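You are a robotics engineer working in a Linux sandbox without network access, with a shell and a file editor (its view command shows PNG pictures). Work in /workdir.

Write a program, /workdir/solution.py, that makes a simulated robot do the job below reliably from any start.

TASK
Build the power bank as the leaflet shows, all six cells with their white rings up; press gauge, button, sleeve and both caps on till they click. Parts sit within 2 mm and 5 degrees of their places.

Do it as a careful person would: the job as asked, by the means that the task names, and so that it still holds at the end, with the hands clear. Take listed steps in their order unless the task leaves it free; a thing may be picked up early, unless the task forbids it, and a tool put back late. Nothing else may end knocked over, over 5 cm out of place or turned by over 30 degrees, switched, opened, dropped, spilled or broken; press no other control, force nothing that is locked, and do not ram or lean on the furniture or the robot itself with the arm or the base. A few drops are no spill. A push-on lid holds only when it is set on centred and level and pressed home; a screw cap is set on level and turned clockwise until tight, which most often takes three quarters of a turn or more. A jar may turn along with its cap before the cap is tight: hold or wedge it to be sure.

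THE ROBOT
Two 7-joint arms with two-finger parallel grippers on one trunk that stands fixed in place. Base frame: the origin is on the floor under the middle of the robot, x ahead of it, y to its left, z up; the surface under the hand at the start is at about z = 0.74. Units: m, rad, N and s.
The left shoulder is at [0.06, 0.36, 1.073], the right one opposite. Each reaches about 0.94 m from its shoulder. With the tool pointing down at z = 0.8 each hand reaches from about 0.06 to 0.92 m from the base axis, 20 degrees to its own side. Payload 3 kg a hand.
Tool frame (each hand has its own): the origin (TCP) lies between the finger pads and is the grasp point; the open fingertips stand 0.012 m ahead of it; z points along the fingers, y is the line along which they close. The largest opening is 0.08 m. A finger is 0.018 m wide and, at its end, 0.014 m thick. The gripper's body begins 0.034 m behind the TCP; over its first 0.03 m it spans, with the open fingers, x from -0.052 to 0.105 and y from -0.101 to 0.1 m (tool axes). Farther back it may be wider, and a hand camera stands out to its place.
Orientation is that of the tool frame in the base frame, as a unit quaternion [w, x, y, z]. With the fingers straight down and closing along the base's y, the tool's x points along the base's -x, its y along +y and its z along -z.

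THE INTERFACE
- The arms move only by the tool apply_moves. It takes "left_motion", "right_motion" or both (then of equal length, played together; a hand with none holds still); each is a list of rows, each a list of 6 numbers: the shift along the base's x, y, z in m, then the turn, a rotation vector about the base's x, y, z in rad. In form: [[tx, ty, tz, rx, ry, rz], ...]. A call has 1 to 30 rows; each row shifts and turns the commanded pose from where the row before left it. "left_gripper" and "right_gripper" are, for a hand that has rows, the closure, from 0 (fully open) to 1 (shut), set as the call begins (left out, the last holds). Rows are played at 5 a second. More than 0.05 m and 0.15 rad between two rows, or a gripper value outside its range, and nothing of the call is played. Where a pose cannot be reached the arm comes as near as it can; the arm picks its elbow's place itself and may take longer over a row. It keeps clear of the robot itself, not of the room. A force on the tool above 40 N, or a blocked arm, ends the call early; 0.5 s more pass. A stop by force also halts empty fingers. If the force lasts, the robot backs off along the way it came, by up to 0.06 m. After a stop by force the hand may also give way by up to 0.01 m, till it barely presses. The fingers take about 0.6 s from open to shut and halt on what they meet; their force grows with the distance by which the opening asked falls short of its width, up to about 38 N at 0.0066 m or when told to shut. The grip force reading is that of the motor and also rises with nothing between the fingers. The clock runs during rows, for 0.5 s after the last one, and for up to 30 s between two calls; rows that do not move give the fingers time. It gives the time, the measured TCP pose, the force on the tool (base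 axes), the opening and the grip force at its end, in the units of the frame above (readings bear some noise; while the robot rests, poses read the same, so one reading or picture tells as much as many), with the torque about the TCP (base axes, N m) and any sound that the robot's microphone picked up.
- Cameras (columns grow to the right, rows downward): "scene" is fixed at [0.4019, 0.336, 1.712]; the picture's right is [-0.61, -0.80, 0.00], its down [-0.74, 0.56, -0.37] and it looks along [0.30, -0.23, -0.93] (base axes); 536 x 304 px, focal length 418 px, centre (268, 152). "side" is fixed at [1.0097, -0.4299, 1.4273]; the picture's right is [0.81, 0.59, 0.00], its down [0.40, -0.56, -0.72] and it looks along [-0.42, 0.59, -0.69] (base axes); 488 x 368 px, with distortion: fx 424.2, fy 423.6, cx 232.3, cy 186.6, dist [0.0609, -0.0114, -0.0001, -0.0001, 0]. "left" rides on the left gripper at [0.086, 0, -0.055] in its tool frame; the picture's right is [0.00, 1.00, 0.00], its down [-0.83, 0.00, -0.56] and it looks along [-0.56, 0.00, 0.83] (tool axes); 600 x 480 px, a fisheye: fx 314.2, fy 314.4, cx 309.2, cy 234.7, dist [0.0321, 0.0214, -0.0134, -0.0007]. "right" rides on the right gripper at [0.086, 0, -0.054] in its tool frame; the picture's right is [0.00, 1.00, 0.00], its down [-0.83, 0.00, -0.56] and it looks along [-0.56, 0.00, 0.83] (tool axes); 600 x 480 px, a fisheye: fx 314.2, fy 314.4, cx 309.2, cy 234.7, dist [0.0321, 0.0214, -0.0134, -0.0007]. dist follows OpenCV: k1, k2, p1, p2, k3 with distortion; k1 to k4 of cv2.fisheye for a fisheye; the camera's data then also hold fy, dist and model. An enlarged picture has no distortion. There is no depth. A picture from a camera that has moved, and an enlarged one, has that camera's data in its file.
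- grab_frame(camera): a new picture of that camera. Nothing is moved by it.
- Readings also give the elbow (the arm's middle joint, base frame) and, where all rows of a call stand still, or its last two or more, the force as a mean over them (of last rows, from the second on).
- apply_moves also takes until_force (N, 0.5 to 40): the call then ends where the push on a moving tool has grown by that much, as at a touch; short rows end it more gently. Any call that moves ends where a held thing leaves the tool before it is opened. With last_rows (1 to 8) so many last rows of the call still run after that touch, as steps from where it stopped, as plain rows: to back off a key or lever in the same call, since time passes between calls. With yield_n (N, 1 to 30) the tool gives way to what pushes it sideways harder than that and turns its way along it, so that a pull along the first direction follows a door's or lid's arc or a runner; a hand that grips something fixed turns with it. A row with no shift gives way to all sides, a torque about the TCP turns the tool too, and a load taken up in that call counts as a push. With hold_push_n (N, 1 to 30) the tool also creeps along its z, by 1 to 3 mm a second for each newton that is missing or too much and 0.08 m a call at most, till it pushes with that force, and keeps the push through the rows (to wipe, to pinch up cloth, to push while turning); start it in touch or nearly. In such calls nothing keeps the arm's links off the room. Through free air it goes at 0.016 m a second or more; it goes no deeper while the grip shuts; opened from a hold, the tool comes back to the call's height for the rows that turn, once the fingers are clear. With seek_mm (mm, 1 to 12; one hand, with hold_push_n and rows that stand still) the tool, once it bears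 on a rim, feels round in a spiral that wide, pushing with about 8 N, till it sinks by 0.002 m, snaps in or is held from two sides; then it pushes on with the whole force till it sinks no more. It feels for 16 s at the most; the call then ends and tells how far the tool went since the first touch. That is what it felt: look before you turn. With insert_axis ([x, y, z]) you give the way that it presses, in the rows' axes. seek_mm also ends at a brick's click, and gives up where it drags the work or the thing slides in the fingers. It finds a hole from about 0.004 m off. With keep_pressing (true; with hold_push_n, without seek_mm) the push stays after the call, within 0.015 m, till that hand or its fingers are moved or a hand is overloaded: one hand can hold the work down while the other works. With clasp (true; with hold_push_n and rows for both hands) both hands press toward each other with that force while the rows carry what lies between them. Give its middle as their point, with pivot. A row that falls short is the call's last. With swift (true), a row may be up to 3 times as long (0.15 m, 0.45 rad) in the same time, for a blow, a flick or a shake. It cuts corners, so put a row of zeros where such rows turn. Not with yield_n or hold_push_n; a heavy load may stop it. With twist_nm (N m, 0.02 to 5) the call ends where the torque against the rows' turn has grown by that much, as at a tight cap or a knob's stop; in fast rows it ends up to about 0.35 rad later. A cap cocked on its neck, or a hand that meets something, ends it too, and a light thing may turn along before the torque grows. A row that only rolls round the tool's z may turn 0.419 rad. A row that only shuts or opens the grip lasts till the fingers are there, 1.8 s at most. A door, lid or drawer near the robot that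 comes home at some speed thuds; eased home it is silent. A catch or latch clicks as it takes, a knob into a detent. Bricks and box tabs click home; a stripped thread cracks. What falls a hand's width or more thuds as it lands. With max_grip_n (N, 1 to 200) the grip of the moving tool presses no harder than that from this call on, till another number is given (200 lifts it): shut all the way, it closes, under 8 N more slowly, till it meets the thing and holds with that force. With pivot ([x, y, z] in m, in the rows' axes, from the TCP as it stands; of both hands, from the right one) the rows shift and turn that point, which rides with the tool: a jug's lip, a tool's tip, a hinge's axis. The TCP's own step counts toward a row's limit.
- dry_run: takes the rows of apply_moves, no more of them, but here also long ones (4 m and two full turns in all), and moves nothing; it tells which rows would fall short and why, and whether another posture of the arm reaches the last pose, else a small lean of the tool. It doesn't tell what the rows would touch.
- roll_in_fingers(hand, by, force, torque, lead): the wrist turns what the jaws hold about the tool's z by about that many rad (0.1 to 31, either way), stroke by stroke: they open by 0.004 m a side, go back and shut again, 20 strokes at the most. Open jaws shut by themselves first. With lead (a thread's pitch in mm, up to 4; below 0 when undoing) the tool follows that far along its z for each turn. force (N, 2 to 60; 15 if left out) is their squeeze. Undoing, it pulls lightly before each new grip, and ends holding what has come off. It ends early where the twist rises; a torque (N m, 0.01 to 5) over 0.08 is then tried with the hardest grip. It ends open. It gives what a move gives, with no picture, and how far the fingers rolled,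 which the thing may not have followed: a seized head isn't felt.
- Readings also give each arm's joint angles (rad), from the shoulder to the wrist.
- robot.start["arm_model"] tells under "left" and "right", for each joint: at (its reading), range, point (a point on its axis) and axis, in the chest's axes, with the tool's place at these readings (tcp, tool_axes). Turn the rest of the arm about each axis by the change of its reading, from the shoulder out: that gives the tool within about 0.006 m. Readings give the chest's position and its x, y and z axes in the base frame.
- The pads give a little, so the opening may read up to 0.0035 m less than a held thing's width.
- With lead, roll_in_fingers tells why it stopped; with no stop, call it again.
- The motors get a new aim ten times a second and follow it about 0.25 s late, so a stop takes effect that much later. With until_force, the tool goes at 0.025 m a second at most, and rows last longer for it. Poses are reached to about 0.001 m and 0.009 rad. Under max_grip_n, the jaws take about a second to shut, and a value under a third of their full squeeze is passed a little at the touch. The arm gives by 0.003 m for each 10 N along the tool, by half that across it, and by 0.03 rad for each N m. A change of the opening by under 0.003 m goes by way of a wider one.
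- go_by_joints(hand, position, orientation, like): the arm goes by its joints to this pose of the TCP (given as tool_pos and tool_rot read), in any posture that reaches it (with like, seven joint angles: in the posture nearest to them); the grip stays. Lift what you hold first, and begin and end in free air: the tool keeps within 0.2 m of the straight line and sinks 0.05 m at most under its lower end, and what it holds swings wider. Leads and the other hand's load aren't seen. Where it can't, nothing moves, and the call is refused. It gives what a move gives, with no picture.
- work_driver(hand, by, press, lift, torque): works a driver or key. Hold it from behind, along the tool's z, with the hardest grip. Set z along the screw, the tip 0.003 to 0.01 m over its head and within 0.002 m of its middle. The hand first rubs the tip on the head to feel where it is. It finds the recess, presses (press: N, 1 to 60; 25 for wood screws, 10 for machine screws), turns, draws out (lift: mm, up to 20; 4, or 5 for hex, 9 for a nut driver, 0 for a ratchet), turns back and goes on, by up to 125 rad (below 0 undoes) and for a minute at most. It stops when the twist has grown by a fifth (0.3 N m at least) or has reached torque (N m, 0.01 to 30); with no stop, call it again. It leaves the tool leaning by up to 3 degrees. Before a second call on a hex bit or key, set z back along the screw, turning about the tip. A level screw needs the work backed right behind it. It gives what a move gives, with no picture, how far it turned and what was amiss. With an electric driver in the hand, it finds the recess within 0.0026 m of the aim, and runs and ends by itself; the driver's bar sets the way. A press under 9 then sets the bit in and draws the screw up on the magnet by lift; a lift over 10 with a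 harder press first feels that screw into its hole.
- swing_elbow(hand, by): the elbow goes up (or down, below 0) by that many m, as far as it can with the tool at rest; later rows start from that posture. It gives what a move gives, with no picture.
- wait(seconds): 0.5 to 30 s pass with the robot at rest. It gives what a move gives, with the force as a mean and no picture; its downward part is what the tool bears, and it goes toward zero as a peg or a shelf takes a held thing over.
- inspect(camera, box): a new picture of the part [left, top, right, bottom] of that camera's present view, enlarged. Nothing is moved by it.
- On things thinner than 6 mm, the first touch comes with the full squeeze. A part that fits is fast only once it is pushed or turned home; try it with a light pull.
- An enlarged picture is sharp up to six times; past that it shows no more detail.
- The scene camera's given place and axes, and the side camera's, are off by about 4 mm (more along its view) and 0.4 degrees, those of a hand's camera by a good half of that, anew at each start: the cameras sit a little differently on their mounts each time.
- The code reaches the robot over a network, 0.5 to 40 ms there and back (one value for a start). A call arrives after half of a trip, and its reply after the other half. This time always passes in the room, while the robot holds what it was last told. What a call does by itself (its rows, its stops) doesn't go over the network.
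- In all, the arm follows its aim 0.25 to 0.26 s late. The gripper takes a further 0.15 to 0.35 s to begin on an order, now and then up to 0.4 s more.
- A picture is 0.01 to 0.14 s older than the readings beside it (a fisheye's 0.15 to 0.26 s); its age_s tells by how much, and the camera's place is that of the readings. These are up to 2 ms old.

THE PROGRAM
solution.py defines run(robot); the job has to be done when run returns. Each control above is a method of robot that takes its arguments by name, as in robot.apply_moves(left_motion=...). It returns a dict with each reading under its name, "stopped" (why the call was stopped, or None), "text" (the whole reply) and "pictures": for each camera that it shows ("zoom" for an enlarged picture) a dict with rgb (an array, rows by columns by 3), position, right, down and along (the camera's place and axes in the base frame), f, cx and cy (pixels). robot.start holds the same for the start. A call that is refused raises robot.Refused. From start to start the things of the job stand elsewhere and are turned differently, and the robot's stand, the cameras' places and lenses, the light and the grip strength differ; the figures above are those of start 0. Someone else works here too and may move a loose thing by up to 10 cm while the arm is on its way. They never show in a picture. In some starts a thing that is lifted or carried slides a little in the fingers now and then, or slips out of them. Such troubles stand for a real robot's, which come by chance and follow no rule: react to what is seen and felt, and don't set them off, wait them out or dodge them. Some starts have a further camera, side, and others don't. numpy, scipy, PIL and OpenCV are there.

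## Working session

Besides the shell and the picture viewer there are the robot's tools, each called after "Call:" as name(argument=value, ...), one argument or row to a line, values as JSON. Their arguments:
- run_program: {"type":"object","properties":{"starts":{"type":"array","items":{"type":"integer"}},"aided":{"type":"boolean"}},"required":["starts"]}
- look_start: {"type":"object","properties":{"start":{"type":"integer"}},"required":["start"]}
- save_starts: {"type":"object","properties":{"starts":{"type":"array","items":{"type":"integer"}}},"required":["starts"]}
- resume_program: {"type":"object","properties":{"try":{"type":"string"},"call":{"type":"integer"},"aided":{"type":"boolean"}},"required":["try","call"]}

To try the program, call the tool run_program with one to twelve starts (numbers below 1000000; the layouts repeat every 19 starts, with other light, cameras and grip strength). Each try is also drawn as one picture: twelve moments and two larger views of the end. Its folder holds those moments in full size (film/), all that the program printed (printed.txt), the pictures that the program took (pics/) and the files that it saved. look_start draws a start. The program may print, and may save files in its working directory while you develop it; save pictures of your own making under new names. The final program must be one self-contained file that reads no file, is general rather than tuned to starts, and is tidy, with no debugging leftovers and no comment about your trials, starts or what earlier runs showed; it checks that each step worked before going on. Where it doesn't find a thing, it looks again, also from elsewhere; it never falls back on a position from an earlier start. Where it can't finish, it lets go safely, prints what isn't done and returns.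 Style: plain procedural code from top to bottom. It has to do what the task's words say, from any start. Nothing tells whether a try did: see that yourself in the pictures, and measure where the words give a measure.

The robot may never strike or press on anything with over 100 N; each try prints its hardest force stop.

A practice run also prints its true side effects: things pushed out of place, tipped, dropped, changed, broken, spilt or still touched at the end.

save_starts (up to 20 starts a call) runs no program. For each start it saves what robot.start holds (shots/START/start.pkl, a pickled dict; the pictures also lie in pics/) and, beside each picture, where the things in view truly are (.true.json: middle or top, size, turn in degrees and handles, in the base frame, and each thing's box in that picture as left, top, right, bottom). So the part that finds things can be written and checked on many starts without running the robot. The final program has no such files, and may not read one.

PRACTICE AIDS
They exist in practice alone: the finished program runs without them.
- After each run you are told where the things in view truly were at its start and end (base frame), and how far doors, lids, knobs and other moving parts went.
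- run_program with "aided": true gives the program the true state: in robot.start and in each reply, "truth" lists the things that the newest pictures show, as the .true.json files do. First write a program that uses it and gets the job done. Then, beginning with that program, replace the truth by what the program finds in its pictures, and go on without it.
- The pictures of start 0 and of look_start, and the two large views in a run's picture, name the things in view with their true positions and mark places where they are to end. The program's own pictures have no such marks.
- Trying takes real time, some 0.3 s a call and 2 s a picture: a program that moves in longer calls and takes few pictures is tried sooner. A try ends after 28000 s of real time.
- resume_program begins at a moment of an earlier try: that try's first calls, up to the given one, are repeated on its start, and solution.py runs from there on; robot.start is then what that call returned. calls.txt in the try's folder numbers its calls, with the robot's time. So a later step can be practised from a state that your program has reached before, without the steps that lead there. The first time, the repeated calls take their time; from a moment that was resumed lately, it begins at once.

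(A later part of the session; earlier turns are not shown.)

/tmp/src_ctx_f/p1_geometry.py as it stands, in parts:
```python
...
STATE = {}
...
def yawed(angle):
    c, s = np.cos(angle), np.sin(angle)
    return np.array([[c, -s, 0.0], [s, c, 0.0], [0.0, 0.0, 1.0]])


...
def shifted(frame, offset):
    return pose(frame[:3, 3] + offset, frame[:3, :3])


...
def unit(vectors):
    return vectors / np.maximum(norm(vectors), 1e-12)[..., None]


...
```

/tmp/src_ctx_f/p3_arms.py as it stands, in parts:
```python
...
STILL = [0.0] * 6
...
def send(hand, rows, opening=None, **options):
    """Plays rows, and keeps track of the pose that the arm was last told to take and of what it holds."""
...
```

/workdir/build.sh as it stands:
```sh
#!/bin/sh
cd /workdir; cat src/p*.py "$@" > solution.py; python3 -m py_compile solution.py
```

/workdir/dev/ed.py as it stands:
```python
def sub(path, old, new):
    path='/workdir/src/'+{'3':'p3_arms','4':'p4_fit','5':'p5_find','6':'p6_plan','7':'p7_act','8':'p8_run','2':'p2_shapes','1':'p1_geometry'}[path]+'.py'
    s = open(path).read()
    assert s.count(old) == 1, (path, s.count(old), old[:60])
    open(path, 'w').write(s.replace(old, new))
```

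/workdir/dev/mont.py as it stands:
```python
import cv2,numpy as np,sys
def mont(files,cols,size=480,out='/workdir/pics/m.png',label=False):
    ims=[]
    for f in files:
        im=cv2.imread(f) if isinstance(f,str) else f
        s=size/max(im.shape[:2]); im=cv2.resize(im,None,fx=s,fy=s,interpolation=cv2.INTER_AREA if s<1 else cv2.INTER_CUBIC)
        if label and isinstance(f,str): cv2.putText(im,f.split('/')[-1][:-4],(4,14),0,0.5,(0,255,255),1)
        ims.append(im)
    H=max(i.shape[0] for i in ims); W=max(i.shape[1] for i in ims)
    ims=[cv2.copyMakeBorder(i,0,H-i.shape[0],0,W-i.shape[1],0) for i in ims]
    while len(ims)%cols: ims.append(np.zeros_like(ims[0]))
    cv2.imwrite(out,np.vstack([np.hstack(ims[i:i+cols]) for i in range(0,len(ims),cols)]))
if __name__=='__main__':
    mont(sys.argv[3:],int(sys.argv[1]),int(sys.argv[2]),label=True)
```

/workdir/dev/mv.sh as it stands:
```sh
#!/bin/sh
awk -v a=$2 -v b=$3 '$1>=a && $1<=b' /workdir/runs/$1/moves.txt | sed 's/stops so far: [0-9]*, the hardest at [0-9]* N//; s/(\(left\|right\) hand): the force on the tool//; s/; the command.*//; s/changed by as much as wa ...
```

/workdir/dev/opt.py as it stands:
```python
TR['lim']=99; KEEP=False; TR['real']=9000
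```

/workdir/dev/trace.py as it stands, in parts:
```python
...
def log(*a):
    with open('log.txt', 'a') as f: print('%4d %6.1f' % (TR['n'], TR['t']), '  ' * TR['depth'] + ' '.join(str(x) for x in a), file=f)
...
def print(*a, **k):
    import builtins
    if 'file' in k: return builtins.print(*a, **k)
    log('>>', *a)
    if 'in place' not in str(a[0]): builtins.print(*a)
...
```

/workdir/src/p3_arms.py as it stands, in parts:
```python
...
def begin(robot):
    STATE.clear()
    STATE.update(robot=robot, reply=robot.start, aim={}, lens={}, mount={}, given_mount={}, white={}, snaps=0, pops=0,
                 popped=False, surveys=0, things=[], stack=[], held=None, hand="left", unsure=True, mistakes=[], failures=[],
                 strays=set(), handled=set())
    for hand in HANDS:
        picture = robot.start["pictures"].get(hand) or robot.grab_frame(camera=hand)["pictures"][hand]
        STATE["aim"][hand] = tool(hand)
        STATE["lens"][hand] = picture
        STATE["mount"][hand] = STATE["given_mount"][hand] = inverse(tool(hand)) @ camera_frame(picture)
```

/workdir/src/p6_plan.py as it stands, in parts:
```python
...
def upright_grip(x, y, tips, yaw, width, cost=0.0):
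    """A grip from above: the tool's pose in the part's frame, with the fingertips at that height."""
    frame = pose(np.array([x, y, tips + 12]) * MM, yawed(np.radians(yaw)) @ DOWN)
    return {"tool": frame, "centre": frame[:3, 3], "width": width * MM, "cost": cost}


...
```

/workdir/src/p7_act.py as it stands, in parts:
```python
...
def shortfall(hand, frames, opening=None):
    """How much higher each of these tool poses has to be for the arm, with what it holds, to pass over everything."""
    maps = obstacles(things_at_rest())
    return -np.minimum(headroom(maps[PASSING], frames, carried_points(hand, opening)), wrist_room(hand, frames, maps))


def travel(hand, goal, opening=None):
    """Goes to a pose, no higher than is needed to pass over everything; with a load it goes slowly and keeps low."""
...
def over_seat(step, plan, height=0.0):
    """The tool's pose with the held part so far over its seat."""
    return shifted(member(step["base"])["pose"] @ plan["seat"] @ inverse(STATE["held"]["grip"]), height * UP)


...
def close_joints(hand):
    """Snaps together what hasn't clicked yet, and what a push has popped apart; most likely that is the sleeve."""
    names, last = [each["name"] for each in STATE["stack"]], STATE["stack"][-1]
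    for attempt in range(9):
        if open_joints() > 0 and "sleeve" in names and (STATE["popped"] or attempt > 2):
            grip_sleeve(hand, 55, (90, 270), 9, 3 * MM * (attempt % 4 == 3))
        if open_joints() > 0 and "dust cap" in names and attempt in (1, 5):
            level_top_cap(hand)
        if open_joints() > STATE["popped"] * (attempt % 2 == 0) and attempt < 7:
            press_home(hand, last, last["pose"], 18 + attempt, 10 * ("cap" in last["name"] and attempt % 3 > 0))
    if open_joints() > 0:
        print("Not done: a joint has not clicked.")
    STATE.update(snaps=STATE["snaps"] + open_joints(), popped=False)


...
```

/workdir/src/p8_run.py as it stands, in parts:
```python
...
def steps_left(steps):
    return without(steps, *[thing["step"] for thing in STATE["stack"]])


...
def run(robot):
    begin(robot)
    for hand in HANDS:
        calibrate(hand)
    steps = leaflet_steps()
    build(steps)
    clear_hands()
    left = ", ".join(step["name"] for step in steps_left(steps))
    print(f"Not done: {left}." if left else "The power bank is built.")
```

```bash
cd /workdir && cat > dev/exp_drop.py <<'E'


aim1 = aim
DROP = {}
def aim(step, plan, checked=False):
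    if not DROP:
        rng = DROP['rng'] = np.random.default_rng(int(STATE['lens']['left']['f'] * 100))
        DROP['todo'] = list(rng.permutation(['button', 'gauge', 'dust cap'])[:2]) + list(rng.permutation(['yellow', 'blue', 'top cap', 'red'])[:1])
        print('will drop', DROP['todo'])
    if step['name'] in DROP['todo']:
        DROP['todo'].remove(step['name']); hand = plan['hand']; rng = DROP['rng']
        F = over_seat(step, plan, shortfall(hand, over_seat(step, plan)[None])[0])
        way = STATE['stack'][0]['pose'][:3, :3] @ (np.array([0.03, 0.04, 0]) * yawed(rng.uniform(0, 6.3))[0])
        travel(hand, shifted(F, way + unit(way) * (plan['thing']['shape']['radius'] * 0.8 + 0.003)))
        log('INJECT'); send(hand, [STILL] * 4, opening=0.08); send(hand, [STILL] * 6, opening=0)
    return aim1(step, plan, checked)
E
python3 - <<'E'
exec(open('/workdir/dev/ed.py').read())
sub('7','''        print("Not done: a joint has not clicked.")
''','''        STATE["undone"].append(f"a click with the {last['name']}")
''')
sub('3','strays=set(), handled=set())','strays=set(), handled=set(), undone=[])')
sub('8','''    left = ", ".join(step["name"] for step in steps_left(steps))''','''    left = ", ".join(STATE["undone"] + [step["name"] for step in steps_left(steps)])''')
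E
grep -n "handled" dev/mock.py dev/lib.py; cat dev/mock.py | head -60
```

```text
dev/mock.py:48:    STATE.clear(); STATE.update(robot=R, reply=R.start, aim={h:HOME[h].copy() for h in HANDS}, lens={}, mount=m, given_mount=m, white={}, snaps=0, pops=0, popped=False, surveys=0, things=[], stack=[], held=None, hand="left", unsure=True, mistakes=[], failures=[], strays=set(),handled=set())
dev/lib.py:27:    STATE.setdefault('handled',set())
dev/lib.py:33:    no=load_state(run,max(k for k in ns if k<=n)); STATE.setdefault('strays',set()); STATE.setdefault('handled',set()); return no
exec(open('/workdir/dev/lib.py').read())
class Mock:
    class Refused(Exception): pass
    def __init__(s):
        s.T={h:HOME[h].copy() for h in HANDS}; s.gap={h:.08 for h in HANDS}; s.t=0; s.n=0; s.start=s.rep(); s.width=None
    def rep(s,stopped=None,text=''):
        r=dict(stopped=stopped,text=text,pictures={},time=s.t)
        for h in HANDS:
            x,y,z,w=Rotation.from_matrix(s.T[h][:3,:3]).as_quat()
            r.update({h+'_tool_pos':s.T[h][:3,3].tolist(),h+'_tool_rot':[w,x,y,z],h+'_contact_force':[0,0,0],h+'_finger_gap':s.gap[h],h+'_finger_force':0,h+'_joint angles':[0]*7})
        return r
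    def apply_moves(s,**k):
        s.n+=1
        for h in HANDS:
            if h+'_motion' in k:
                rows=np.array(k[h+'_motion']); assert len(rows)<=30 and norm(rows[:,:3]).max()<=.05 and norm(rows[:,3:]).max()<=.15,(rows)
                s.t+=.5+.2*len(rows)
                for r in rows: s.T[h]=pose(s.T[h][:3,3]+r[:3],turn(r[3:])@s.T[h][:3,:3])
                if h+'_gripper' in k:
                    s.gap[h]=.08*(1-k[h+'_gripper'])
                    if s.width: s.gap[h]=max(s.gap[h],s.width); s.width=None
        return s.rep()
    def dry_run(s,**k):
        rows=np.array(list(k.values())[0]); assert norm(rows[:,:3]).sum()<4 and norm(rows[:,3:]).sum()<12.5
        return dict(text='every row is in reach')
take0=take
def take(plan):
    R.width=None; g=send
    def send2(hand,rows,opening=None,**o):
        if opening==0: R.width=plan['grip']['width']
        return g(hand,rows,opening,**o)
    globals()['send']=send2
    try: take0(plan)
    finally: globals()['send']=g
def shoot(hand,points): return dict(hand=hand,tool=tool(hand),gap=R.gap[hand])
def refine(group,*a,**k): group[0]['marks']=100; return .9
def tell_sides(*a): pass
def choose_pose(*a): pass
bd0=bear_down
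def bear_down(hand,limit,floor=0.):
    bd0(hand,limit,max(floor,tool(hand)[2,3]-.002))
    if steps_left(STEPS)[0]['clicks']: STATE['snaps']=sum(bool(e['step'].get('clicks')) for e in STATE['stack'])+1
def survey():
    if STATE['things']: STATE['unsure']=False; return
    d=pickle.load(open('/tmp/found%d.pkl'%N,'rb')); STATE.update(things=[new_thing(f[0],f[1]) for f in d['F']],unsure=False)
for N in map(int,sys.argv[1:]):
    R=Mock(); m=pickle.load(open('/workdir/runs/018_start19/survey.pkl','rb'))['mount']
    STATE.clear(); STATE.update(robot=R, reply=R.start, aim={h:HOME[h].copy() for h in HANDS}, lens={}, mount=m, given_mount=m, white={}, snaps=0, pops=0, popped=False, surveys=0, things=[], stack=[], held=None, hand="left", unsure=True, mistakes=[], failures=[], strays=set(),handled=set())
    STEPS=leaflet_steps(); t=time.process_time(); build(STEPS); clear_hands(); print(N,'left',len(steps_left(STEPS)),R.n,R.t,time.process_time()-t)
```

```bash
cd /workdir && sed -i 's/handled=set())/handled=set(),undone=[])/' dev/mock.py && python3 dev/mock.py 0 16 | grep -v "in place"; ./build.sh dev/hooks.py dev/trace.py dev/opt.py dev/exp_drop.py
```

```text
0 left 0 433 869.3 16.129124903999998
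16 left 0 394 806.2 10.769456205000001
```

Call:
run_program(
  starts=[134,137,141,145],
  aided=true,
)

```text
start 134: the program ran to its end; ended at 903 s after 673 calls; force stops 0; side effects: none; picture: runs/037_start134/film.png
truly, at the start (base frame, m): case foot middle [0.61, 0.195, 0.745], turned 64.0 degrees; green contact board middle [0.785, 0.305, 0.755], turned -90.0 degrees; grey cell spacer middle [0.613, 0.535, 0.746], turned -130.0 degrees; red cell spacer middle [0.856, 0.51, 0.751], turned 104.0 degrees; round cell middle [0.554, 0.126, 0.772], turned -89.0 degrees; round cell middle [0.773, 0.231, 0.772], turned -156.0 degrees; round cell middle [0.715, 0.303, 0.777], turned 80.0 degrees; round cell middle [0.77, 0.55, 0.772], turned -80.0 degrees; round cell middle [0.934, 0.455, 0.772], turned 98.0 degrees; round cell middle [0.651, 0.29, 0.777], turned 54.0 degrees; yellow contact board middle [0.635, 0.095, 0.755], turned -90.0 degrees; blue power board middle [0.705, 0.225, 0.746], turned 111.0 degrees; charge gauge middle [0.687, -0.086, 0.75], turned 73.0 degrees; orange button middle [0.718, 0.114, 0.75], turned 162.0 degrees; case sleeve middle [0.914, -0.076, 0.78], turned 103.0 degrees; top cap middle [0.799, 0.127, 0.749], turned -18.0 degrees
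truly, at the end (base frame, m): case foot middle [0.735, 0.0, 0.75], turned -180.0 degrees; green contact board middle [0.735, 0.0, 0.75], turned 1.0 degrees; grey cell spacer middle [0.735, 0.0, 0.756], turned -180.0 degrees; red cell spacer middle [0.856, 0.51, 0.751], turned 104.0 degrees; round cell middle [0.684, -0.002, 0.777], turned -70.0 degrees; round cell middle [0.725, 0.0, 0.784], turned -147.0 degrees; round cell middle [0.658, -0.04, 0.777], turned 58.0 degrees; round cell middle [0.746, 0.0, 0.784], turned -93.0 degrees; round cell middle [0.934, 0.455, 0.772], turned 98.0 degrees; round cell middle [0.681, 0.165, 0.772], turned 15.0 degrees; yellow contact board middle [0.635, 0.095, 0.755], turned -90.0 degrees; blue power board middle [0.705, 0.225, 0.746], turned 111.0 degrees; charge gauge middle [0.687, -0.086, 0.75], turned 73.0 degrees; orange button middle [0.718, 0.114, 0.75], turned 162.0 degrees; case sleeve middle [0.914, -0.076, 0.78], turned 103.0 degrees; top cap middle [0.799, 0.127, 0.749], turned -18.0 degrees
will drop [np.str_('dust cap'), np.str_('button'), np.str_('yellow')]
Trouble with the cell: the cell has slid in the fingers.
Trouble with the cell: the cell has slid in the fingers.
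Trouble with the cell: the cell has slid in the fingers.
Trouble with the cell: the cell has slid in the fingers.
Trouble with the cell: the cell has slid in the fingers.
Trouble with the cell: the cell has slid in the fingers.
Trouble with the cell: the cell has slid in the fingers.
Not done: cell, cell, cell, cell, red, yellow, blue, gauge, button, sleeve, top cap, dust cap.

start 137: the program ran to its end; ended at 1567 s after 1128 calls; force stops 0; side effects: none; picture: runs/037_start137/film.png
truly, at the start (base frame, m): case foot middle [0.809, 0.166, 0.745], turned -89.0 degrees; green contact board middle [0.785, 0.255, 0.755], turned -90.0 degrees; grey cell spacer middle [0.786, 0.513, 0.746], turned 72.0 degrees; red cell spacer middle [0.709, 0.428, 0.753], turned -120.0 degrees; round cell middle [0.583, 0.507, 0.772], turned 124.0 degrees; round cell middle [0.648, 0.151, 0.772], turned 68.0 degrees; round cell middle [0.723, 0.307, 0.777], turned -12.0 degrees; round cell middle [0.587, 0.291, 0.777], turned -167.0 degrees; round cell middle [0.819, 0.41, 0.777], turned -74.0 degrees; round cell middle [0.934, 0.398, 0.772], turned -137.0 degrees; yellow contact board middle [0.651, 0.067, 0.755], turned -92.0 degrees; blue power board middle [0.632, -0.116, 0.76], turned 11.0 degrees; charge gauge middle [0.78, 0.016, 0.75], turned -111.0 degrees; orange button middle [0.83, -0.087, 0.75], turned -22.0 degrees; case sleeve middle [0.716, -0.194, 0.78], turned 180.0 degrees; top cap middle [0.595, -0.107, 0.747], turned -133.0 degrees
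truly, at the end (base frame, m): case foot middle [0.73, -0.06, 0.75], turned -135.0 degrees; green contact board middle [0.73, -0.06, 0.75], turned -135.0 degrees; grey cell spacer middle [0.73, -0.06, 0.756], turned 45.0 degrees; red cell spacer middle [0.709, 0.428, 0.753], turned -120.0 degrees; round cell middle [0.723, -0.067, 0.784], turned 154.0 degrees; round cell middle [0.737, -0.053, 0.784], turned 71.0 degrees; round cell middle [0.707, -0.053, 0.784], turned -114.0 degrees; round cell middle [0.737, -0.082, 0.784], turned 72.0 degrees; round cell middle [0.722, -0.038, 0.784], turned 1.0 degrees; round cell middle [0.681, 0.025, 0.777], turned 10.0 degrees; yellow contact board middle [0.651, 0.067, 0.755], turned -92.0 degrees; blue power board middle [0.632, -0.117, 0.76], turned 10.0 degrees; charge gauge middle [0.78, 0.016, 0.75], turned -111.0 degrees; orange button middle [0.83, -0.087, 0.75], turned -22.0 degrees; case sleeve middle [0.716, -0.194, 0.78], turned 180.0 degrees; top cap middle [0.594, -0.107, 0.747], turned -134.0 degrees
Trouble with the foot: the foot has moved.
will drop [np.str_('dust cap'), np.str_('button'), np.str_('yellow')]
Trouble with the cell: the cell has slid in the fingers.
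Trouble with the cell: the cell has slid in the fingers.
Trouble with the cell: the cell has slid in the fingers.
Trouble with the cell: the cell has slid in the fingers.
Trouble with the cell: the cell has slid in the fingers.
Trouble with the cell: the cell has slid in the fingers.
Trouble with the cell: the cell has slid in the fingers.
Trouble with the cell: the cell has slid in the fingers.
Trouble with the cell: the cell has slid in the fingers.
Trouble with the cell: the cell has slid in the fingers.
Trouble with the cell: the cell has slid in the fingers.
Trouble with the cell: the cell has slid in the fingers.
Not done: cell, red, yellow, blue, gauge, button, sleeve, top cap, dust cap.

start 141: the program ran to its end; ended at 1850 s after 1312 calls; force stops 3, the hardest at 40 N; side effects: none; picture: runs/037_start141/film.png
truly, at the start (base frame, m): case foot middle [0.806, 0.15, 0.745], turned 109.0 degrees; green contact board middle [0.785, 0.255, 0.755], turned -90.0 degrees; grey cell spacer middle [0.737, 0.323, 0.751], turned -85.0 degrees; red cell spacer middle [0.79, 0.519, 0.748], turned 9.0 degrees; round cell middle [0.669, 0.435, 0.777], turned 19.0 degrees; round cell middle [0.721, 0.228, 0.777], turned 61.0 degrees; round cell middle [0.787, 0.399, 0.777], turned -69.0 degrees; round cell middle [0.696, 0.189, 0.772], turned -97.0 degrees; round cell middle [0.627, 0.51, 0.772], turned 19.0 degrees; round cell middle [0.574, 0.14, 0.772], turned -155.0 degrees; yellow contact board middle [0.622, 0.04, 0.755], turned -88.0 degrees; blue power board middle [0.64, 0.143, 0.746], turned -167.0 degrees; charge gauge middle [0.594, -0.213, 0.745], turned -62.0 degrees; orange button middle [0.584, 0.181, 0.745], turned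 123.0 degrees; case sleeve middle [0.751, -0.214, 0.78], turned 75.0 degrees; top cap middle [0.701, -0.086, 0.749], turned -35.0 degrees
truly, at the end (base frame, m): case foot middle [0.613, -0.101, 0.75], turned 0.0 degrees; green contact board middle [0.613, -0.101, 0.75], turned 180.0 degrees; grey cell spacer middle [0.613, -0.1, 0.756], turned 180.0 degrees; red cell spacer middle [0.612, -0.1, 0.817], turned 180.0 degrees; round cell middle [0.603, -0.079, 0.784], turned -42.0 degrees; round cell middle [0.623, -0.122, 0.784], turned -18.0 degrees; round cell middle [0.602, -0.121, 0.784], turned -19.0 degrees; round cell middle [0.623, -0.079, 0.784], turned -172.0 degrees; round cell middle [0.623, -0.101, 0.784], turned 3.0 degrees; round cell middle [0.602, -0.101, 0.784], turned -124.0 degrees; yellow contact board middle [0.612, -0.1, 0.819], turned -1.0 degrees; blue power board middle [0.612, -0.101, 0.826], turned 180.0 degrees; charge gauge middle [0.612, -0.101, 0.827], turned 0.0 degrees; orange button middle [0.612, -0.078, 0.83], turned 7.0 degrees; case sleeve middle [0.613, -0.101, 0.789], turned 180.0 degrees; top cap middle [0.613, -0.101, 0.829], turned 180.0 degrees
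will drop [np.str_('dust cap'), np.str_('button'), np.str_('yellow')]
Trouble with the green: the green is not between the fingers.
Trouble with the cell: the cell has slid in the fingers.
Trouble with the cell: the cell has slid in the fingers.
Trouble with the cell: the cell has slid in the fingers.
Trouble with the cell: the cell has slid in the fingers.
Trouble with the yellow: the yellow is not between the fingers.
Trouble with the yellow: the right arm was stopped: stopped in row 4 (right hand): the force on the tool changed by as much as was asked; the commanded pose now lies on the row's line, as far along as the tool got.
Trouble with the yellow: there is no way to take the yellow.
Trouble with the button: the button is not between the fingers.
Trouble with the button: the button is not between the fingers.
Trouble with the dust cap: the dust cap is not between the fingers.
The power bank is built.

start 145: the program ran to its end; ended at 1032 s after 759 calls; force stops 0; side effects: none; picture: runs/037_start145/film.png
truly, at the start (base frame, m): case foot middle [0.778, 0.15, 0.745], turned -103.0 degrees; green contact board middle [0.785, 0.255, 0.755], turned -90.0 degrees; grey cell spacer middle [0.8, 0.504, 0.746], turned 82.0 degrees; red cell spacer middle [0.577, 0.466, 0.751], turned -35.0 degrees; round cell middle [0.647, 0.231, 0.777], turned 57.0 degrees; round cell middle [0.862, 0.45, 0.772], turned 7.0 degrees; round cell middle [0.851, 0.343, 0.772], turned 0.0 degrees; round cell middle [0.718, 0.241, 0.777], turned -139.0 degrees; round cell middle [0.554, 0.319, 0.772], turned 55.0 degrees; round cell middle [0.767, 0.311, 0.777], turned -149.0 degrees; yellow contact board middle [0.635, 0.045, 0.755], turned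 -90.0 degrees; blue power board middle [0.702, -0.04, 0.751], turned 139.0 degrees; charge gauge middle [0.784, -0.091, 0.75], turned -132.0 degrees; orange button middle [0.568, 0.037, 0.745], turned 38.0 degrees; case sleeve middle [0.609, 0.136, 0.78], turned -128.0 degrees; top cap middle [0.659, -0.207, 0.744], turned -51.0 degrees
truly, at the end (base frame, m): case foot middle [0.621, -0.091, 0.75], turned 0.0 degrees; green contact board middle [0.622, -0.091, 0.75], turned 0.0 degrees; grey cell spacer middle [0.622, -0.091, 0.756], turned 0.0 degrees; red cell spacer middle [0.577, 0.466, 0.751], turned -35.0 degrees; round cell middle [0.68, 0.072, 0.777], turned 109.0 degrees; round cell middle [0.862, 0.45, 0.772], turned 7.0 degrees; round cell middle [0.851, 0.343, 0.772], turned 0.0 degrees; round cell middle [0.611, -0.092, 0.784], turned -137.0 degrees; round cell middle [0.681, 0.002, 0.777], turned 37.0 degrees; round cell middle [0.632, -0.091, 0.784], turned -139.0 degrees; yellow contact board middle [0.635, 0.045, 0.755], turned -90.0 degrees; blue power board middle [0.702, -0.04, 0.751], turned 139.0 degrees; charge gauge middle [0.784, -0.091, 0.75], turned -132.0 degrees; orange button middle [0.568, 0.037, 0.745], turned 38.0 degrees; case sleeve middle [0.609, 0.136, 0.78], turned -128.0 degrees; top cap middle [0.659, -0.207, 0.744], turned -51.0 degrees
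Trouble with the foot: the foot has moved.
will drop [np.str_('dust cap'), np.str_('button'), np.str_('yellow')]
Trouble with the cell: the cell has slid in the fingers.
Trouble with the cell: the cell has slid in the fingers.
Trouble with the cell: the cell has slid in the fingers.
Trouble with the cell: the cell has slid in the fingers.
Trouble with the cell: the cell has slid in the fingers.
Trouble with the cell: the cell has slid in the fingers.
Trouble with the cell: the cell has slid in the fingers.
Trouble with the cell: the cell has slid in the fingers.
Not done: cell, cell, cell, cell, red, yellow, blue, gauge, button, sleeve, top cap, dust cap.
```

```bash
cd /workdir; grep -n -B14 -m2 ">> Trouble with the cell" runs/037_start145/log.txt | cut -c1-170; grep -A8 "def check_leeway" /tmp/src_ctx_e/p7*; grep -n -B8 -m1 ">> Trouble with the foot" runs/037_start145/log.txt | cut -c1-170
```

```text
196- 264  349.6   refine cell [264] NEAR s=0.93 n=182 (711.56 23.57 745.01) yaw 149.79 tilt 0.14
197- 264  349.6   refine cell [264] LEVEL s=0.91 n=182 (711.52 23.50 744.99) yaw 151.92 tilt 0.03
198- 264  349.6 EXAMINE cell (711.52 23.50 744.99) yaw 151.92 tilt 0.03 err [ 0.5 -0.5  0.4] yaw -40.1 T0 flat  0.0s
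199- 264  349.6 PLAN cell : cell left seat cost -0.2 from (711.52 23.50 744.99) yaw 151.92 tilt 0.03 to (632.58 -91.48 751.81) yaw 0.48 tilt 0.12 w 18 m 0.006 tool (709.7
200- 268  351.9   refine cell [264, 268] NEAR s=0.64 n=361 (711.63 24.03 745.47) yaw 151.92 tilt 0.43
201- 268  351.9   refine cell [264, 268] LEVEL s=0.57 n=361 (711.99 23.60 745.00) yaw 151.52 tilt 0.01
202- 268  351.9   refine cell [268] STEADY s=0.86 n=178 (712.04 23.70 745.03) yaw 151.52 tilt 0.07
203- 275  361.6 TAKE cell (708.64 26.58 756.83) yaw -28.60 tilt 0.14 err [-3.4  1.5  0.3] yaw -40.6 T0 flat  0.1s
204- 278  365.9     refine cell [278]  s=0.35 n=135 (637.88 -91.17 830.60) yaw 0.47 tilt 2.75
205- 278  365.9     refine cell [278] SLID s=0.57 n=134 (637.07 -91.19 831.49) yaw 0.49 tilt 0.48
206- 278  365.9     refine cell [278] SLID s=0.34 n=146 (637.65 -91.13 822.24) yaw 0.52 tilt 0.75
207- 278  365.9   grip (-1.69 0.38 60.22) yaw -0.03 tilt 0.47
208- 278  365.9   TROUBLE in aim the cell has slid in the fingers
209- 278  365.9 AIM cell (637.07 -91.19 831.49) yaw 0.49 tilt 0.48 err [ 1.  -0.5  0.9] yaw -40.5 T0 flat  0.1s
210: 278  365.9 >> Trouble with the cell: the cell has slid in the fingers.
--
253- 330  438.7   refine cell [330] NEAR s=0.98 n=182 (554.24 318.93 739.78) yaw 0.21 tilt 0.09
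254- 330  438.7   refine cell [330] LEVEL s=0.96 n=182 (554.16 318.88 740.00) yaw 0.84 tilt 0.02
255- 330  438.7 EXAMINE cell (554.16 318.88 740.00) yaw 0.84 tilt 0.02 err [ 0.2 -0.1  0.4] yaw -54.2 T0 flat  0.0s
256- 330  438.7 PLAN cell : cell left seat cost -0.2 from (554.16 318.88 740.00) yaw 0.84 tilt 0.02 to (610.90 -69.30 751.95) yaw 90.43 tilt 0.11 w 18 m 0.006 tool (556.1
257- 334  440.9   refine cell [330, 334] NEAR s=0.86 n=361 (554.20 318.80 740.55) yaw 0.84 tilt 0.16
258- 334  440.9   refine cell [330, 334] LEVEL s=0.78 n=362 (554.24 318.78 740.02) yaw 0.63 tilt 0.01
259- 334  440.9   refine cell [334] STEADY s=0.88 n=179 (554.53 318.70 740.06) yaw 0.61 tilt 0.07
260- 341  450.4 TAKE cell (558.62 319.67 751.76) yaw -179.20 tilt 0.23 err [4.6 0.5 0.2] yaw -54.2 T1 flat  0.1s
261- 344  457.4     refine cell [344]  s=0.42 n=137 (609.55 -63.34 830.47) yaw 90.13 tilt 0.82
262- 344  457.4     refine cell [344] SLID s=0.42 n=140 (609.56 -63.19 830.58) yaw 90.17 tilt 0.80
263- 344  457.4     refine cell [344] SLID s=0.19 n=147 (609.50 -63.12 823.14) yaw 90.14 tilt 0.66
264- 344  457.4   grip (2.78 -0.67 60.92) yaw -179.97 tilt 0.72
265- 344  457.4   TROUBLE in aim the cell has slid in the fingers
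266- 344  457.4 AIM cell (609.55 -63.34 830.47) yaw 90.13 tilt 0.82 err [-0.1  0.4  0.9] yaw -53.9 T1 flat  0.1s
267: 344  457.4 >> Trouble with the cell: the cell has slid in the fingers.
def check_leeway(step, plan):
    slid = STATE["held"]["grip"] @ plan["grip"]["tool"]
    if norm(slid[:3, 3]) > step["leeway"] or norm(rotvec(slid[:3, :3])) > 0.2:
        raise Trouble(f"the {step['name']} has slid in the fingers")


def aim(step, plan):
    """Brings the held part close over its seat, looks at both, and gives the tool's pose with the part seated."""
    hand, thing, held, base = plan["hand"], plan["thing"], STATE["held"], member(step["base"])
33-  51   65.3   refine foot [49, 51] LEVEL s=0.35 n=751 (782.17 149.11 740.01) yaw 77.47 tilt 0.00
34-  51   65.3 EXAMINE foot (782.17 149.11 740.01) yaw 77.47 tilt 0.00 err [ 4.2 -0.9  0. ] yaw 0.5 T0 flat  0.2s
35-  51   65.3 PLAN foot : foot left stage cost 0.7 from (782.17 149.11 740.01) yaw 77.47 tilt 0.00 to (620.25 -92.25 745.00) yaw 0.00 tilt 0.00 w 48 m 0.006 tool (780.67
36-  55   69.6   refine foot [49, 51, 55] NEAR s=0.32 n=1127 (780.29 149.52 740.80) yaw 77.54 tilt 0.38
37-  55   69.6   refine foot [49, 51, 55] LEVEL s=0.31 n=1129 (778.81 150.44 740.01) yaw 77.47 tilt 0.00
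38-  55   69.6   refine foot [55] STEADY s=0.12 n=356 (778.95 150.55 740.01) yaw 77.69 tilt 0.01
39-  55   69.6   TROUBLE in take the foot has moved
40-  55   69.6 TAKE foot (778.95 150.55 740.01) yaw 77.69 tilt 0.01 err [ 65.9 -16.4   0. ] yaw -0.3 T0 flat  0.1s
41:  55   69.6 >> Trouble with the foot: the foot has moved.
```

```bash
cd /workdir && python3 - <<'E'
exec(open('/workdir/dev/ed.py').read())
sub('6','"centre": frame[:3, 3], "width"','"centre": frame[:3, 3] * [0, 1, 1], "width"')
E
grep -h -B4 -m1 "EXAMINE foot" runs/037_start1*/log.txt | grep foot| cut -c1-130; grep -h -m1 "EXAMINE foot" runs/03[34]_start1*/log.txt | cut -c1-130;  grep -E "PLAN|TROUBLE|heard|hand_over|set_down|>>|INJ" runs/037_start141/log.txt | awk '$1>560' | cut -c1-170; grep -E "stopped" runs/037_start141/moves.txt | grep -v " F$" | cut -c1-220 | head
```

```text
  45   44.8 ==== STEP 0 foot real 59
  45   44.8 PLAN foot : foot left stage cost 1.7 from (610.11 194.81 740.00) yaw 64.12 tilt 0.00 to (734.25 0.75 744.99) yaw 180.0
  49   61.1   refine foot [49] NEAR s=0.78 n=409 (610.24 195.28 739.62) yaw 64.40 tilt 0.21
  49   61.1   refine foot [49] LEVEL s=0.80 n=390 (610.29 195.28 739.99) yaw 64.39 tilt 0.00
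  49   61.1 EXAMINE foot (610.29 195.28 739.99) yaw 64.39 tilt 0.00 err [ 0.3  0.3 -0. ] yaw 0.4 T0 flat  0.0s
  44   43.5 ==== STEP 0 foot real 54
  44   43.5 PLAN foot : foot left stage cost 1.8 from (810.25 166.39 740.00) yaw 91.72 tilt 0.00 to (728.25 -57.75 744.99) yaw 45.
  48   60.0   refine foot [48] NEAR s=0.51 n=390 (810.08 168.25 740.81) yaw 91.95 tilt 2.79
  48   60.0   refine foot [48] LEVEL s=0.77 n=391 (809.98 165.61 740.00) yaw 91.47 tilt 0.01
  48   60.0 EXAMINE foot (809.98 165.61 740.00) yaw 91.47 tilt 0.01 err [ 1.  -0.4  0. ] yaw 0.5 T0 flat  0.1s
  44   44.6 ==== STEP 0 foot real 59
  44   44.6 PLAN foot : foot left stage cost 1.5 from (806.72 149.98 740.00) yaw 109.28 tilt 0.00 to (612.75 -102.75 745.00) yaw 0
  48   61.4   refine foot [48] NEAR s=0.60 n=390 (807.62 151.49 739.14) yaw 109.30 tilt 9.70
  48   61.4   refine foot [48] LEVEL s=0.60 n=391 (808.32 151.04 740.00) yaw 109.38 tilt 0.00
  48   61.4 EXAMINE foot (808.32 151.04 740.00) yaw 109.38 tilt 0.00 err [2.3 1.  0. ] yaw 0.4 T0 flat  0.0s
  49   61.6   refine foot [49] NEAR s=0.49 n=390 (782.81 151.53 738.33) yaw 77.76 tilt 5.02
  49   61.6   refine foot [49] LEVEL s=0.38 n=390 (780.16 151.11 740.00) yaw 77.41 tilt 0.00
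  51   65.3   refine foot [49, 51] LOOSE s=0.46 n=772 (782.68 151.32 737.61) yaw 77.65 tilt 1.74
  51   65.3   refine foot [49, 51] LEVEL s=0.35 n=751 (782.17 149.11 740.01) yaw 77.47 tilt 0.00
  51   65.3 EXAMINE foot (782.17 149.11 740.01) yaw 77.47 tilt 0.00 err [ 4.2 -0.9  0. ] yaw 0.5 T0 flat  0.2s
  78  109.9 EXAMINE foot (685.11 166.32 740.01) yaw 105.26 tilt 0.01 err [1.1 1.3 0. ] yaw 0.3 T0 flat  0.1s
  49   62.9 EXAMINE foot (758.09 145.18 740.00) yaw 67.09 tilt 0.01 err [ 0.1  0.2 -0. ] yaw 0.1 T0 flat  0.1s
  49   61.8 EXAMINE foot (806.43 150.33 740.01) yaw 109.44 tilt 0.01 err [0.4 0.3 0. ] yaw 0.4 T0 flat  0.1s
  51   67.1 EXAMINE foot (777.86 176.33 740.00) yaw 77.19 tilt 0.00 err [-2.1  0.3 -0. ] yaw 0.2 T0 flat  0.1s
  51   63.4 EXAMINE foot (746.85 221.10 739.99) yaw 94.51 tilt 0.01 err [ 0.9  0.1 -0. ] yaw 0.5 T0 flat  0.1s
  52   68.3 EXAMINE foot (801.88 164.36 740.00) yaw 68.68 tilt 0.00 err [-1.1  1.4 -0. ] yaw -0.3 T0 flat  0.1s
  51   61.8 EXAMINE foot (773.93 154.28 740.00) yaw 69.46 tilt 0.01 err [0.9 1.3 0. ] yaw 0.5 T0 flat  0.1s
  51   67.0 EXAMINE foot (767.55 156.55 739.99) yaw 75.15 tilt 0.00 err [ 1.6  0.5 -0. ] yaw 0.1 T0 flat  0.2s
  48   64.2 EXAMINE foot (809.94 166.10 740.00) yaw 91.40 tilt 0.01 err [0.9 0.1 0. ] yaw 0.4 T0 flat  0.1s
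  49   64.1 EXAMINE foot (758.02 144.82 740.01) yaw 67.09 tilt 0.01 err [ 0.  -0.2  0. ] yaw 0.1 T0 flat  0.1s
  51   62.9 EXAMINE foot (806.47 150.53 740.01) yaw 109.36 tilt 0.00 err [0.5 0.5 0. ] yaw 0.4 T0 flat  0.1s
  49   62.5 EXAMINE foot (778.24 176.35 739.99) yaw 77.35 tilt 0.00 err [-1.8  0.4 -0. ] yaw 0.3 T0 flat  0.1s
  58   75.6 EXAMINE foot (785.27 163.90 740.00) yaw 77.83 tilt 0.00 err [ 1.3 -0.1  0. ] yaw -0.2 T0 flat  0.2s
  49   63.4 EXAMINE foot (747.15 221.15 740.00) yaw 94.52 tilt 0.00 err [ 1.1  0.2 -0. ] yaw 0.5 T0 flat  0.1s
 133  176.4 EXAMINE foot (635.26 143.32 740.01) yaw 11.20 tilt 0.00 err [1.3 1.3 0. ] yaw 0.2 T0 flat  0.1s
 582  808.0 >> The red is in place.
 582  808.0 PLAN yellow : yellow left seat cost 0.9 from (623.22 41.13 755.61) yaw 92.21 tilt 1.28 to (611.51 -101.01 818.47) yaw -0.39 tilt 0.18 w 43 m 0.003 tool (623.1
 588  814.4 PLAN yellow : yellow left seat cost 0.9 from (622.70 40.92 754.00) yaw 92.11 tilt 0.00 to (611.44 -100.76 818.46) yaw -0.34 tilt 0.18 w 43 m 0.003 tool (622.7
 599  830.1 INJECT
 600  831.9 ## heard: thud
 601  836.8 >> Trouble with the yellow: the yellow is not between the fingers.
 642  883.6 NO PLAN yellow 1.4s
 644  897.2 PLAN yellow : yellow right stage cost 4.4 from (550.52 -56.85 743.54) yaw 167.53 tilt 9.15 to (713.40 21.70 751.93) yaw 150.00 tilt 15.00 w 64 m 0.003 tool (5
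 650  907.3   TROUBLE in take the right arm was stopped: stopped in row 4 (right hand): the force on the tool changed by as much as was asked; the commanded pose now lies
 650  907.3 >> Trouble with the yellow: the right arm was stopped: stopped in row 4 (right hand): the force on the tool changed by as much as was asked; the commanded pos
 692  957.0 NO PLAN yellow 0.3s
 695  970.4 NO PLAN yellow 0.8s
 695  970.4 >> Trouble with the yellow: there is no way to take the yellow.
 735 1017.8 NO PLAN yellow 0.3s
 737 1029.6 PLAN yellow : yellow right stage cost 5.1 from (550.55 -56.73 743.77) yaw -12.48 tilt 9.12 to (713.40 21.70 751.88) yaw -30.00 tilt 15.00 w 64 m 0.003 tool (5
 757 1062.0 set_down done 
 757 1062.0 PLAN yellow : yellow right seat cost 0.6 from (713.22 21.49 745.01) yaw -30.00 tilt 0.00 to (612.78 -100.65 818.46) yaw -0.41 tilt 0.19 w 43 m 0.006 tool (713
 764 1071.1 PLAN yellow : yellow left seat cost 0.6 from (714.24 21.37 745.02) yaw -29.64 tilt 0.01 to (612.42 -100.66 818.46) yaw 179.51 tilt 0.20 w 43 m 0.006 tool (714
 771 1086.7 PLAN yellow : yellow left seat cost 0.4 from (714.60 22.19 745.02) yaw -29.48 tilt 0.01 to (611.69 -100.92 818.46) yaw 179.68 tilt 0.20 w 43 m 0.006 tool (714
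 797 1121.4 >> The yellow is in place.
 797 1121.4 PLAN blue : blue left seat cost -0.1 from (640.62 142.39 741.79) yaw -167.37 tilt 1.10 to (611.24 -100.28 819.52) yaw 179.66 tilt 0.21 w 15 m 0.006 tool (645.
 803 1126.4 PLAN blue : blue left seat cost -0.1 from (639.25 142.44 739.63) yaw -167.31 tilt 0.30 to (611.20 -100.78 819.51) yaw 179.67 tilt 0.23 w 15 m 0.006 tool (644.
 829 1157.9 >> The blue is in place.
 829 1157.9 PLAN gauge : gauge right stage cost 0.4 from (593.23 -213.54 741.56) yaw -61.79 tilt 4.37 to (600.75 116.25 740.00) yaw 30.00 tilt 0.00 w 12 m 0.006 tool (594
 834 1166.6 PLAN gauge : gauge right stage cost 0.1 from (593.68 -214.39 739.90) yaw -61.65 tilt 1.90 to (600.75 116.25 740.00) yaw 30.00 tilt 0.00 w 12 m 0.006 tool (593
 853 1193.0 set_down done 
 853 1193.0 PLAN gauge : gauge right seat cost -0.1 from (601.00 116.00 740.00) yaw 30.00 tilt 0.00 to (611.19 -100.11 820.90) yaw -0.31 tilt 0.20 w 26 m 0.006 tool (601.
 860 1201.0 PLAN gauge : gauge right seat cost -0.1 from (600.22 115.53 740.11) yaw 29.92 tilt 0.46 to (612.06 -100.02 820.90) yaw -0.48 tilt 0.21 w 26 m 0.006 tool (600.
 881 1226.2   ## heard: snap
 887 1232.4 >> The gauge is in place.
 887 1232.4 PLAN button : button left seat cost 0.0 from (584.24 181.77 739.80) yaw -9.61 tilt 0.00 to (612.30 -76.68 824.05) yaw -90.59 tilt 0.20 w 10 m 0.006 tool (584.
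 895 1246.2 PLAN button : button left seat cost -0.2 from (584.34 180.16 739.80) yaw 3.01 tilt 0.00 to (611.17 -77.37 824.03) yaw -90.46 tilt 0.22 w 10 m 0.006 tool (584.
 907 1263.3 INJECT
 909 1268.2 >> Trouble with the button: the button is not between the fingers.
 949 1314.1 PLAN button : button right seat cost 0.1 from (606.41 -205.80 739.80) yaw 22.53 tilt 0.00 to (612.81 -77.36 824.04) yaw 89.26 tilt 0.23 w 10 m 0.006 tool (606
 957 1331.1 PLAN button : button right stage cost 2.7 from (610.95 -208.74 745.07) yaw -28.32 tilt 90.00 to (683.16 48.40 750.06) yaw 150.00 tilt 90.00 w 10 m 0.003 tool 
 971 1352.5   TROUBLE in set_down the button is not between the fingers
 971 1352.5 set_down done 
 971 1352.5 >> Trouble with the button: the button is not between the fingers.
1012 1399.3 PLAN button : button left stage cost 2.5 from (580.64 -156.57 739.81) yaw -12.83 tilt 0.00 to (687.75 45.75 744.81) yaw -120.00 tilt 0.00 w 10 m 0.006 tool (5
1017 1415.1 PLAN button : button left stage cost 2.5 from (579.31 -156.13 739.80) yaw 8.47 tilt 0.00 to (687.75 45.75 744.81) yaw -120.00 tilt 0.00 w 10 m 0.006 tool (577
1036 1446.7 set_down done 
1036 1446.7 PLAN button : button left seat cost -0.2 from (686.68 46.88 745.01) yaw -120.00 tilt 0.00 to (612.85 -77.24 824.03) yaw -90.66 tilt 0.26 w 10 m 0.006 tool (68
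1044 1459.5 PLAN button : button left seat cost -0.2 from (686.62 45.46 744.81) yaw -77.25 tilt 0.00 to (611.35 -77.38 824.01) yaw -90.47 tilt 0.29 w 10 m 0.006 tool (686
1064 1483.8   ## heard: snap
1070 1490.0 >> The button is in place.
1070 1490.0 PLAN sleeve : sleeve right seat cost 0.1 from (751.95 -214.75 740.01) yaw 75.14 tilt 0.01 to (611.39 -100.85 749.22) yaw 179.74 tilt 0.21 w 52 m 0.006 tool (7
1077 1503.6 PLAN sleeve : sleeve right seat cost -0.1 from (751.90 -214.41 739.99) yaw 75.18 tilt 0.01 to (612.11 -100.38 749.22) yaw 179.58 tilt 0.23 w 52 m 0.006 tool (
1099 1534.0   ## heard: snap
1105 1540.6 >> The sleeve is in place.
1105 1540.6 PLAN top cap : top cap right stage cost 1.2 from (701.66 -85.64 743.86) yaw -35.13 tilt 0.75 to (722.25 9.75 745.00) yaw 90.00 tilt 0.00 w 52 m 0.006 tool (71
1111 1548.7 PLAN top cap : top cap right stage cost 1.6 from (700.90 -85.36 744.86) yaw -35.55 tilt 0.23 to (722.25 9.75 745.00) yaw 90.00 tilt 0.00 w 52 m 0.006 tool (71
1130 1577.4 set_down done 
1130 1577.4 PLAN top cap : top cap right seat cost 0.1 from (721.99 9.82 745.00) yaw 90.00 tilt 0.00 to (612.70 -100.63 825.35) yaw 179.39 tilt 0.18 w 52 m 0.006 tool (72
1139 1591.3 PLAN top cap : top cap right seat cost 0.2 from (722.41 9.99 745.05) yaw 90.11 tilt 0.28 to (612.76 -100.64 825.35) yaw 179.36 tilt 0.18 w 52 m 0.006 tool (72
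1164 1626.5     ## heard: snap, pop
1171 1638.1     ## heard: snap
1173 1641.7 >> The top cap is in place.
1173 1641.7 PLAN dust cap : dust cap left seat cost 0.1 from (710.32 142.91 740.00) yaw 111.05 tilt 0.00 to (612.03 -123.21 826.90) yaw -1.01 tilt 0.36 w 12 m 0.006 tool 
1182 1661.2 PLAN dust cap : dust cap left seat cost -0.1 from (709.11 142.69 740.01) yaw 111.14 tilt 0.00 to (612.47 -123.68 826.89) yaw -0.67 tilt 0.36 w 12 m 0.006 tool
1194 1680.1 INJECT
1195 1682.4 ## heard: thud
1196 1685.2 >> Trouble with the dust cap: the dust cap is not between the fingers.
1237 1732.8 PLAN dust cap : dust cap right stage cost 1.7 from (588.72 -166.73 740.00) yaw -1.37 tilt 0.00 to (600.75 116.25 740.00) yaw -90.00 tilt 0.00 w 12 m 0.006 too
1243 1745.8 PLAN dust cap : dust cap right stage cost 1.3 from (588.40 -166.78 740.80) yaw -0.93 tilt 1.11 to (600.75 116.25 740.00) yaw -90.00 tilt 0.00 w 12 m 0.006 too
1260 1774.0 set_down done 
1260 1774.0 PLAN dust cap : dust cap right seat cost -0.1 from (601.28 116.68 740.00) yaw -90.00 tilt 0.00 to (613.00 -123.29 826.89) yaw -1.19 tilt 0.35 w 12 m 0.006 too
1269 1787.8 PLAN dust cap : dust cap right seat cost -0.1 from (600.84 116.71 740.00) yaw -90.68 tilt 0.00 to (613.27 -123.46 826.89) yaw -0.76 tilt 0.35 w 12 m 0.006 too
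1301 1827.8     ## heard: pop, snap
1308 1839.1     ## heard: snap
1310 1842.7 >> The dust cap is in place.
1312 1850.0 >> The power bank is built.
  66   84.4 l lower<set_down 11 (613.30 -115.80 764.10) yaw -90.00 tilt 15.19 F [ 0.5 -0.5  0.3] gap 46.8/41 q0.5 stopped in row 7 (left hand): the force on the tool changed by as much as was asked; the commanded pose no
  89  114.3 l move<travel<aim<aim 25 (716.20 114.20 829.50) yaw -145.09 tilt 0.00 F [-1.4 -1.9 -0.4] gap 27.7/0 q0.6 stopped in row 10 (left hand): the held thing left the tool; the commanded pose is now the measured one
 143  191.6 l lower<take 8 (724.70 112.90 754.00) yaw 108.58 tilt 5.36 F [-1.2 -0.3  0.5] gap 71.3/0 q0.5 stopped in row 5 (left hand): the force on the tool changed by as much as was asked; the commanded pose now lies o
 152  207.4 l lower<set_down 11 (719.60 15.90 757.90) yaw -14.01 tilt 1.08 F [ 1.2 -0.6 -0.4] gap 63.6/19 q0.4 stopped in row 8 (left hand): the force on the tool changed by as much as was asked; the commanded pose now l
 168  224.7 l lower<take 8 (716.10 16.60 757.10) yaw -104.86 tilt 0.16 F [-0.2 -0.7 -0.1] gap 56.8/0 q0.4 stopped in row 7 (left hand): the force on the tool changed by as much as was asked; the commanded pose now lies o
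 210  280.8 l lower<set_down 11 (684.40 1.00 760.50) yaw -31.80 tilt 0.49 F [-0.3  0.6  0.4] gap 43.7/41 q0.4 stopped in row 7 (left hand): the force on the tool changed by as much as was asked; the commanded pose now li
 269  359.9 l lower<feel_in<insert 19 (624.80 -100.80 812.80) yaw -0.23 tilt 0.41 F [-0.1  0.3  0.3] gap 17.3/41 q0.6 stopped in row 18 (left hand): the force on the tool changed by as much as was asked; the commanded po
 300  397.0 l lower<set_down<free_hand<clear_hands 11 (699.90 9.20 806.60) yaw -29.91 tilt 0.41 F [0.2 0.1 0.2] gap 17.0/41 q0.4 stopped in row 7 (left hand): the force on the tool changed by as much as was asked; the co
 329  441.2 l lower<feel_in<insert 20 (602.00 -101.00 821.00) yaw -0.34 tilt 0.57 F [-0.5 -0.4 -0.5] gap 17.0/41 q0.6 stopped in row 19 (left hand): the force on the tool changed by as much as was asked; the commanded po
 391  525.5 l lower<set_down<free_hand<clear_hands 11 (700.20 9.10 806.50) yaw -29.66 tilt 0.65 F [ 0.1  0.1 -0.1] gap 17.2/41 q0.3 stopped in row 7 (left hand): the force on the tool changed by as much as was asked; the
```

```bash
cd /workdir && grep -E "stopped" runs/037_start141/moves.txt | grep -v "as much as was asked" | cut -c1-200; python3 dev/mont.py 3 440 runs/037_start145/v/0049* runs/037_start145/v/0051* runs/037_start141/v/0048* runs/037_start141/v/0644* runs/037_start141/v/0647* runs/037_start141/v/0695*; W=150 dev/mv.sh 037_start141 645 651
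```

```text
  89  114.3 l move<travel<aim<aim 25 (716.20 114.20 829.50) yaw -145.09 tilt 0.00 F [-1.4 -1.9 -0.4] gap 27.7/0 q0.6 stopped in row 10 (left hand): the held thing left the tool; the commanded pose is 
 967 1345.7 r close_on<take 5 (614.50 -211.30 756.00) yaw -28.21 tilt 22.66 F [ 0.  -0.3  0.1] gap 8.9/41 q0.2 stopped in row 1 (right hand): the force on the tool passed its limit at 40 N (the readin
 971 1352.5 r move<travel<set_down 30 (624.10 -173.90 852.30) yaw -3.71 tilt 16.21 F [-0.9  0.2  0.3] gap 0.0/32 q0.2 stopped in row 7 (right hand): the held thing left the tool; the commanded pose is
1164 1626.5 r press_home<secure 3 (613.20 -100.40 845.10) yaw 89.35 tilt 0.41 F [ 0.1 -0.6  0.4] gap 1.4/5 q0.3 heard: snap, pop | stopped in row 3 (right hand): the force on the tool passed its limit
1301 1827.8 r press_home<secure 3 (612.20 -123.10 856.00) yaw 89.11 tilt 0.47 F [ 0.6 -0.2  0.6] gap 12.3/5 q0.9 heard: pop, snap | stopped in row 3 (right hand): the force on the tool passed its limi
 647  904.3 r move<travel<take 28 (555.10 -58.70 770.40) yaw 167.67 tilt 24.26 F [-0.9 -0.2 -0.2] gap 70.1/0 q1.5 
 649  906.0 r move<take 5 (553.70 -58.30 761.60) yaw 167.42 tilt 24.49 F [ 0.2  0.3 -0.5] gap 70.1/0 q1.5 
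 650  907.3 r move<take 4 (553.70 -58.20 756.70) yaw 167.54 tilt 24.50 F [0.1 0.7 1. ] gap 70.1/0 q1.5 stopped in row 4  F
 651  908.5 r move<travel<go_home<clear_hands 3 (554.00 -58.20 774.00) yaw 167.42 tilt 24.49 F [-0.2  0.4  0.4] gap 70.1/0 q1.5 [ WARN:0@0.021] global loadsave.cpp:275 findDecoder imread_('runs/037_start141/v/0647*'): can't open/read file: check file path/integrity
Traceback (most recent call last):
  File "/workdir/dev/mont.py", line 14, in <module>
    mont(sys.argv[3:],int(sys.argv[1]),int(sys.argv[2]),label=True)
    ~~~~^^^^^^^^^^^^^^^^^^^^^^^^^^^^^^^^^^^^^^^^^^^^^^^^^^^^^^^^^^^
  File "/workdir/dev/mont.py", line 6, in mont
    s=size/max(im.shape[:2]); im=cv2.resize(im,None,fx=s,fy=s,interpolation=cv2.INTER_AREA if s<1 else cv2.INTER_CUBIC)
               ^^^^^^^^
AttributeError: 'NoneType' object has no attribute 'shape'
```

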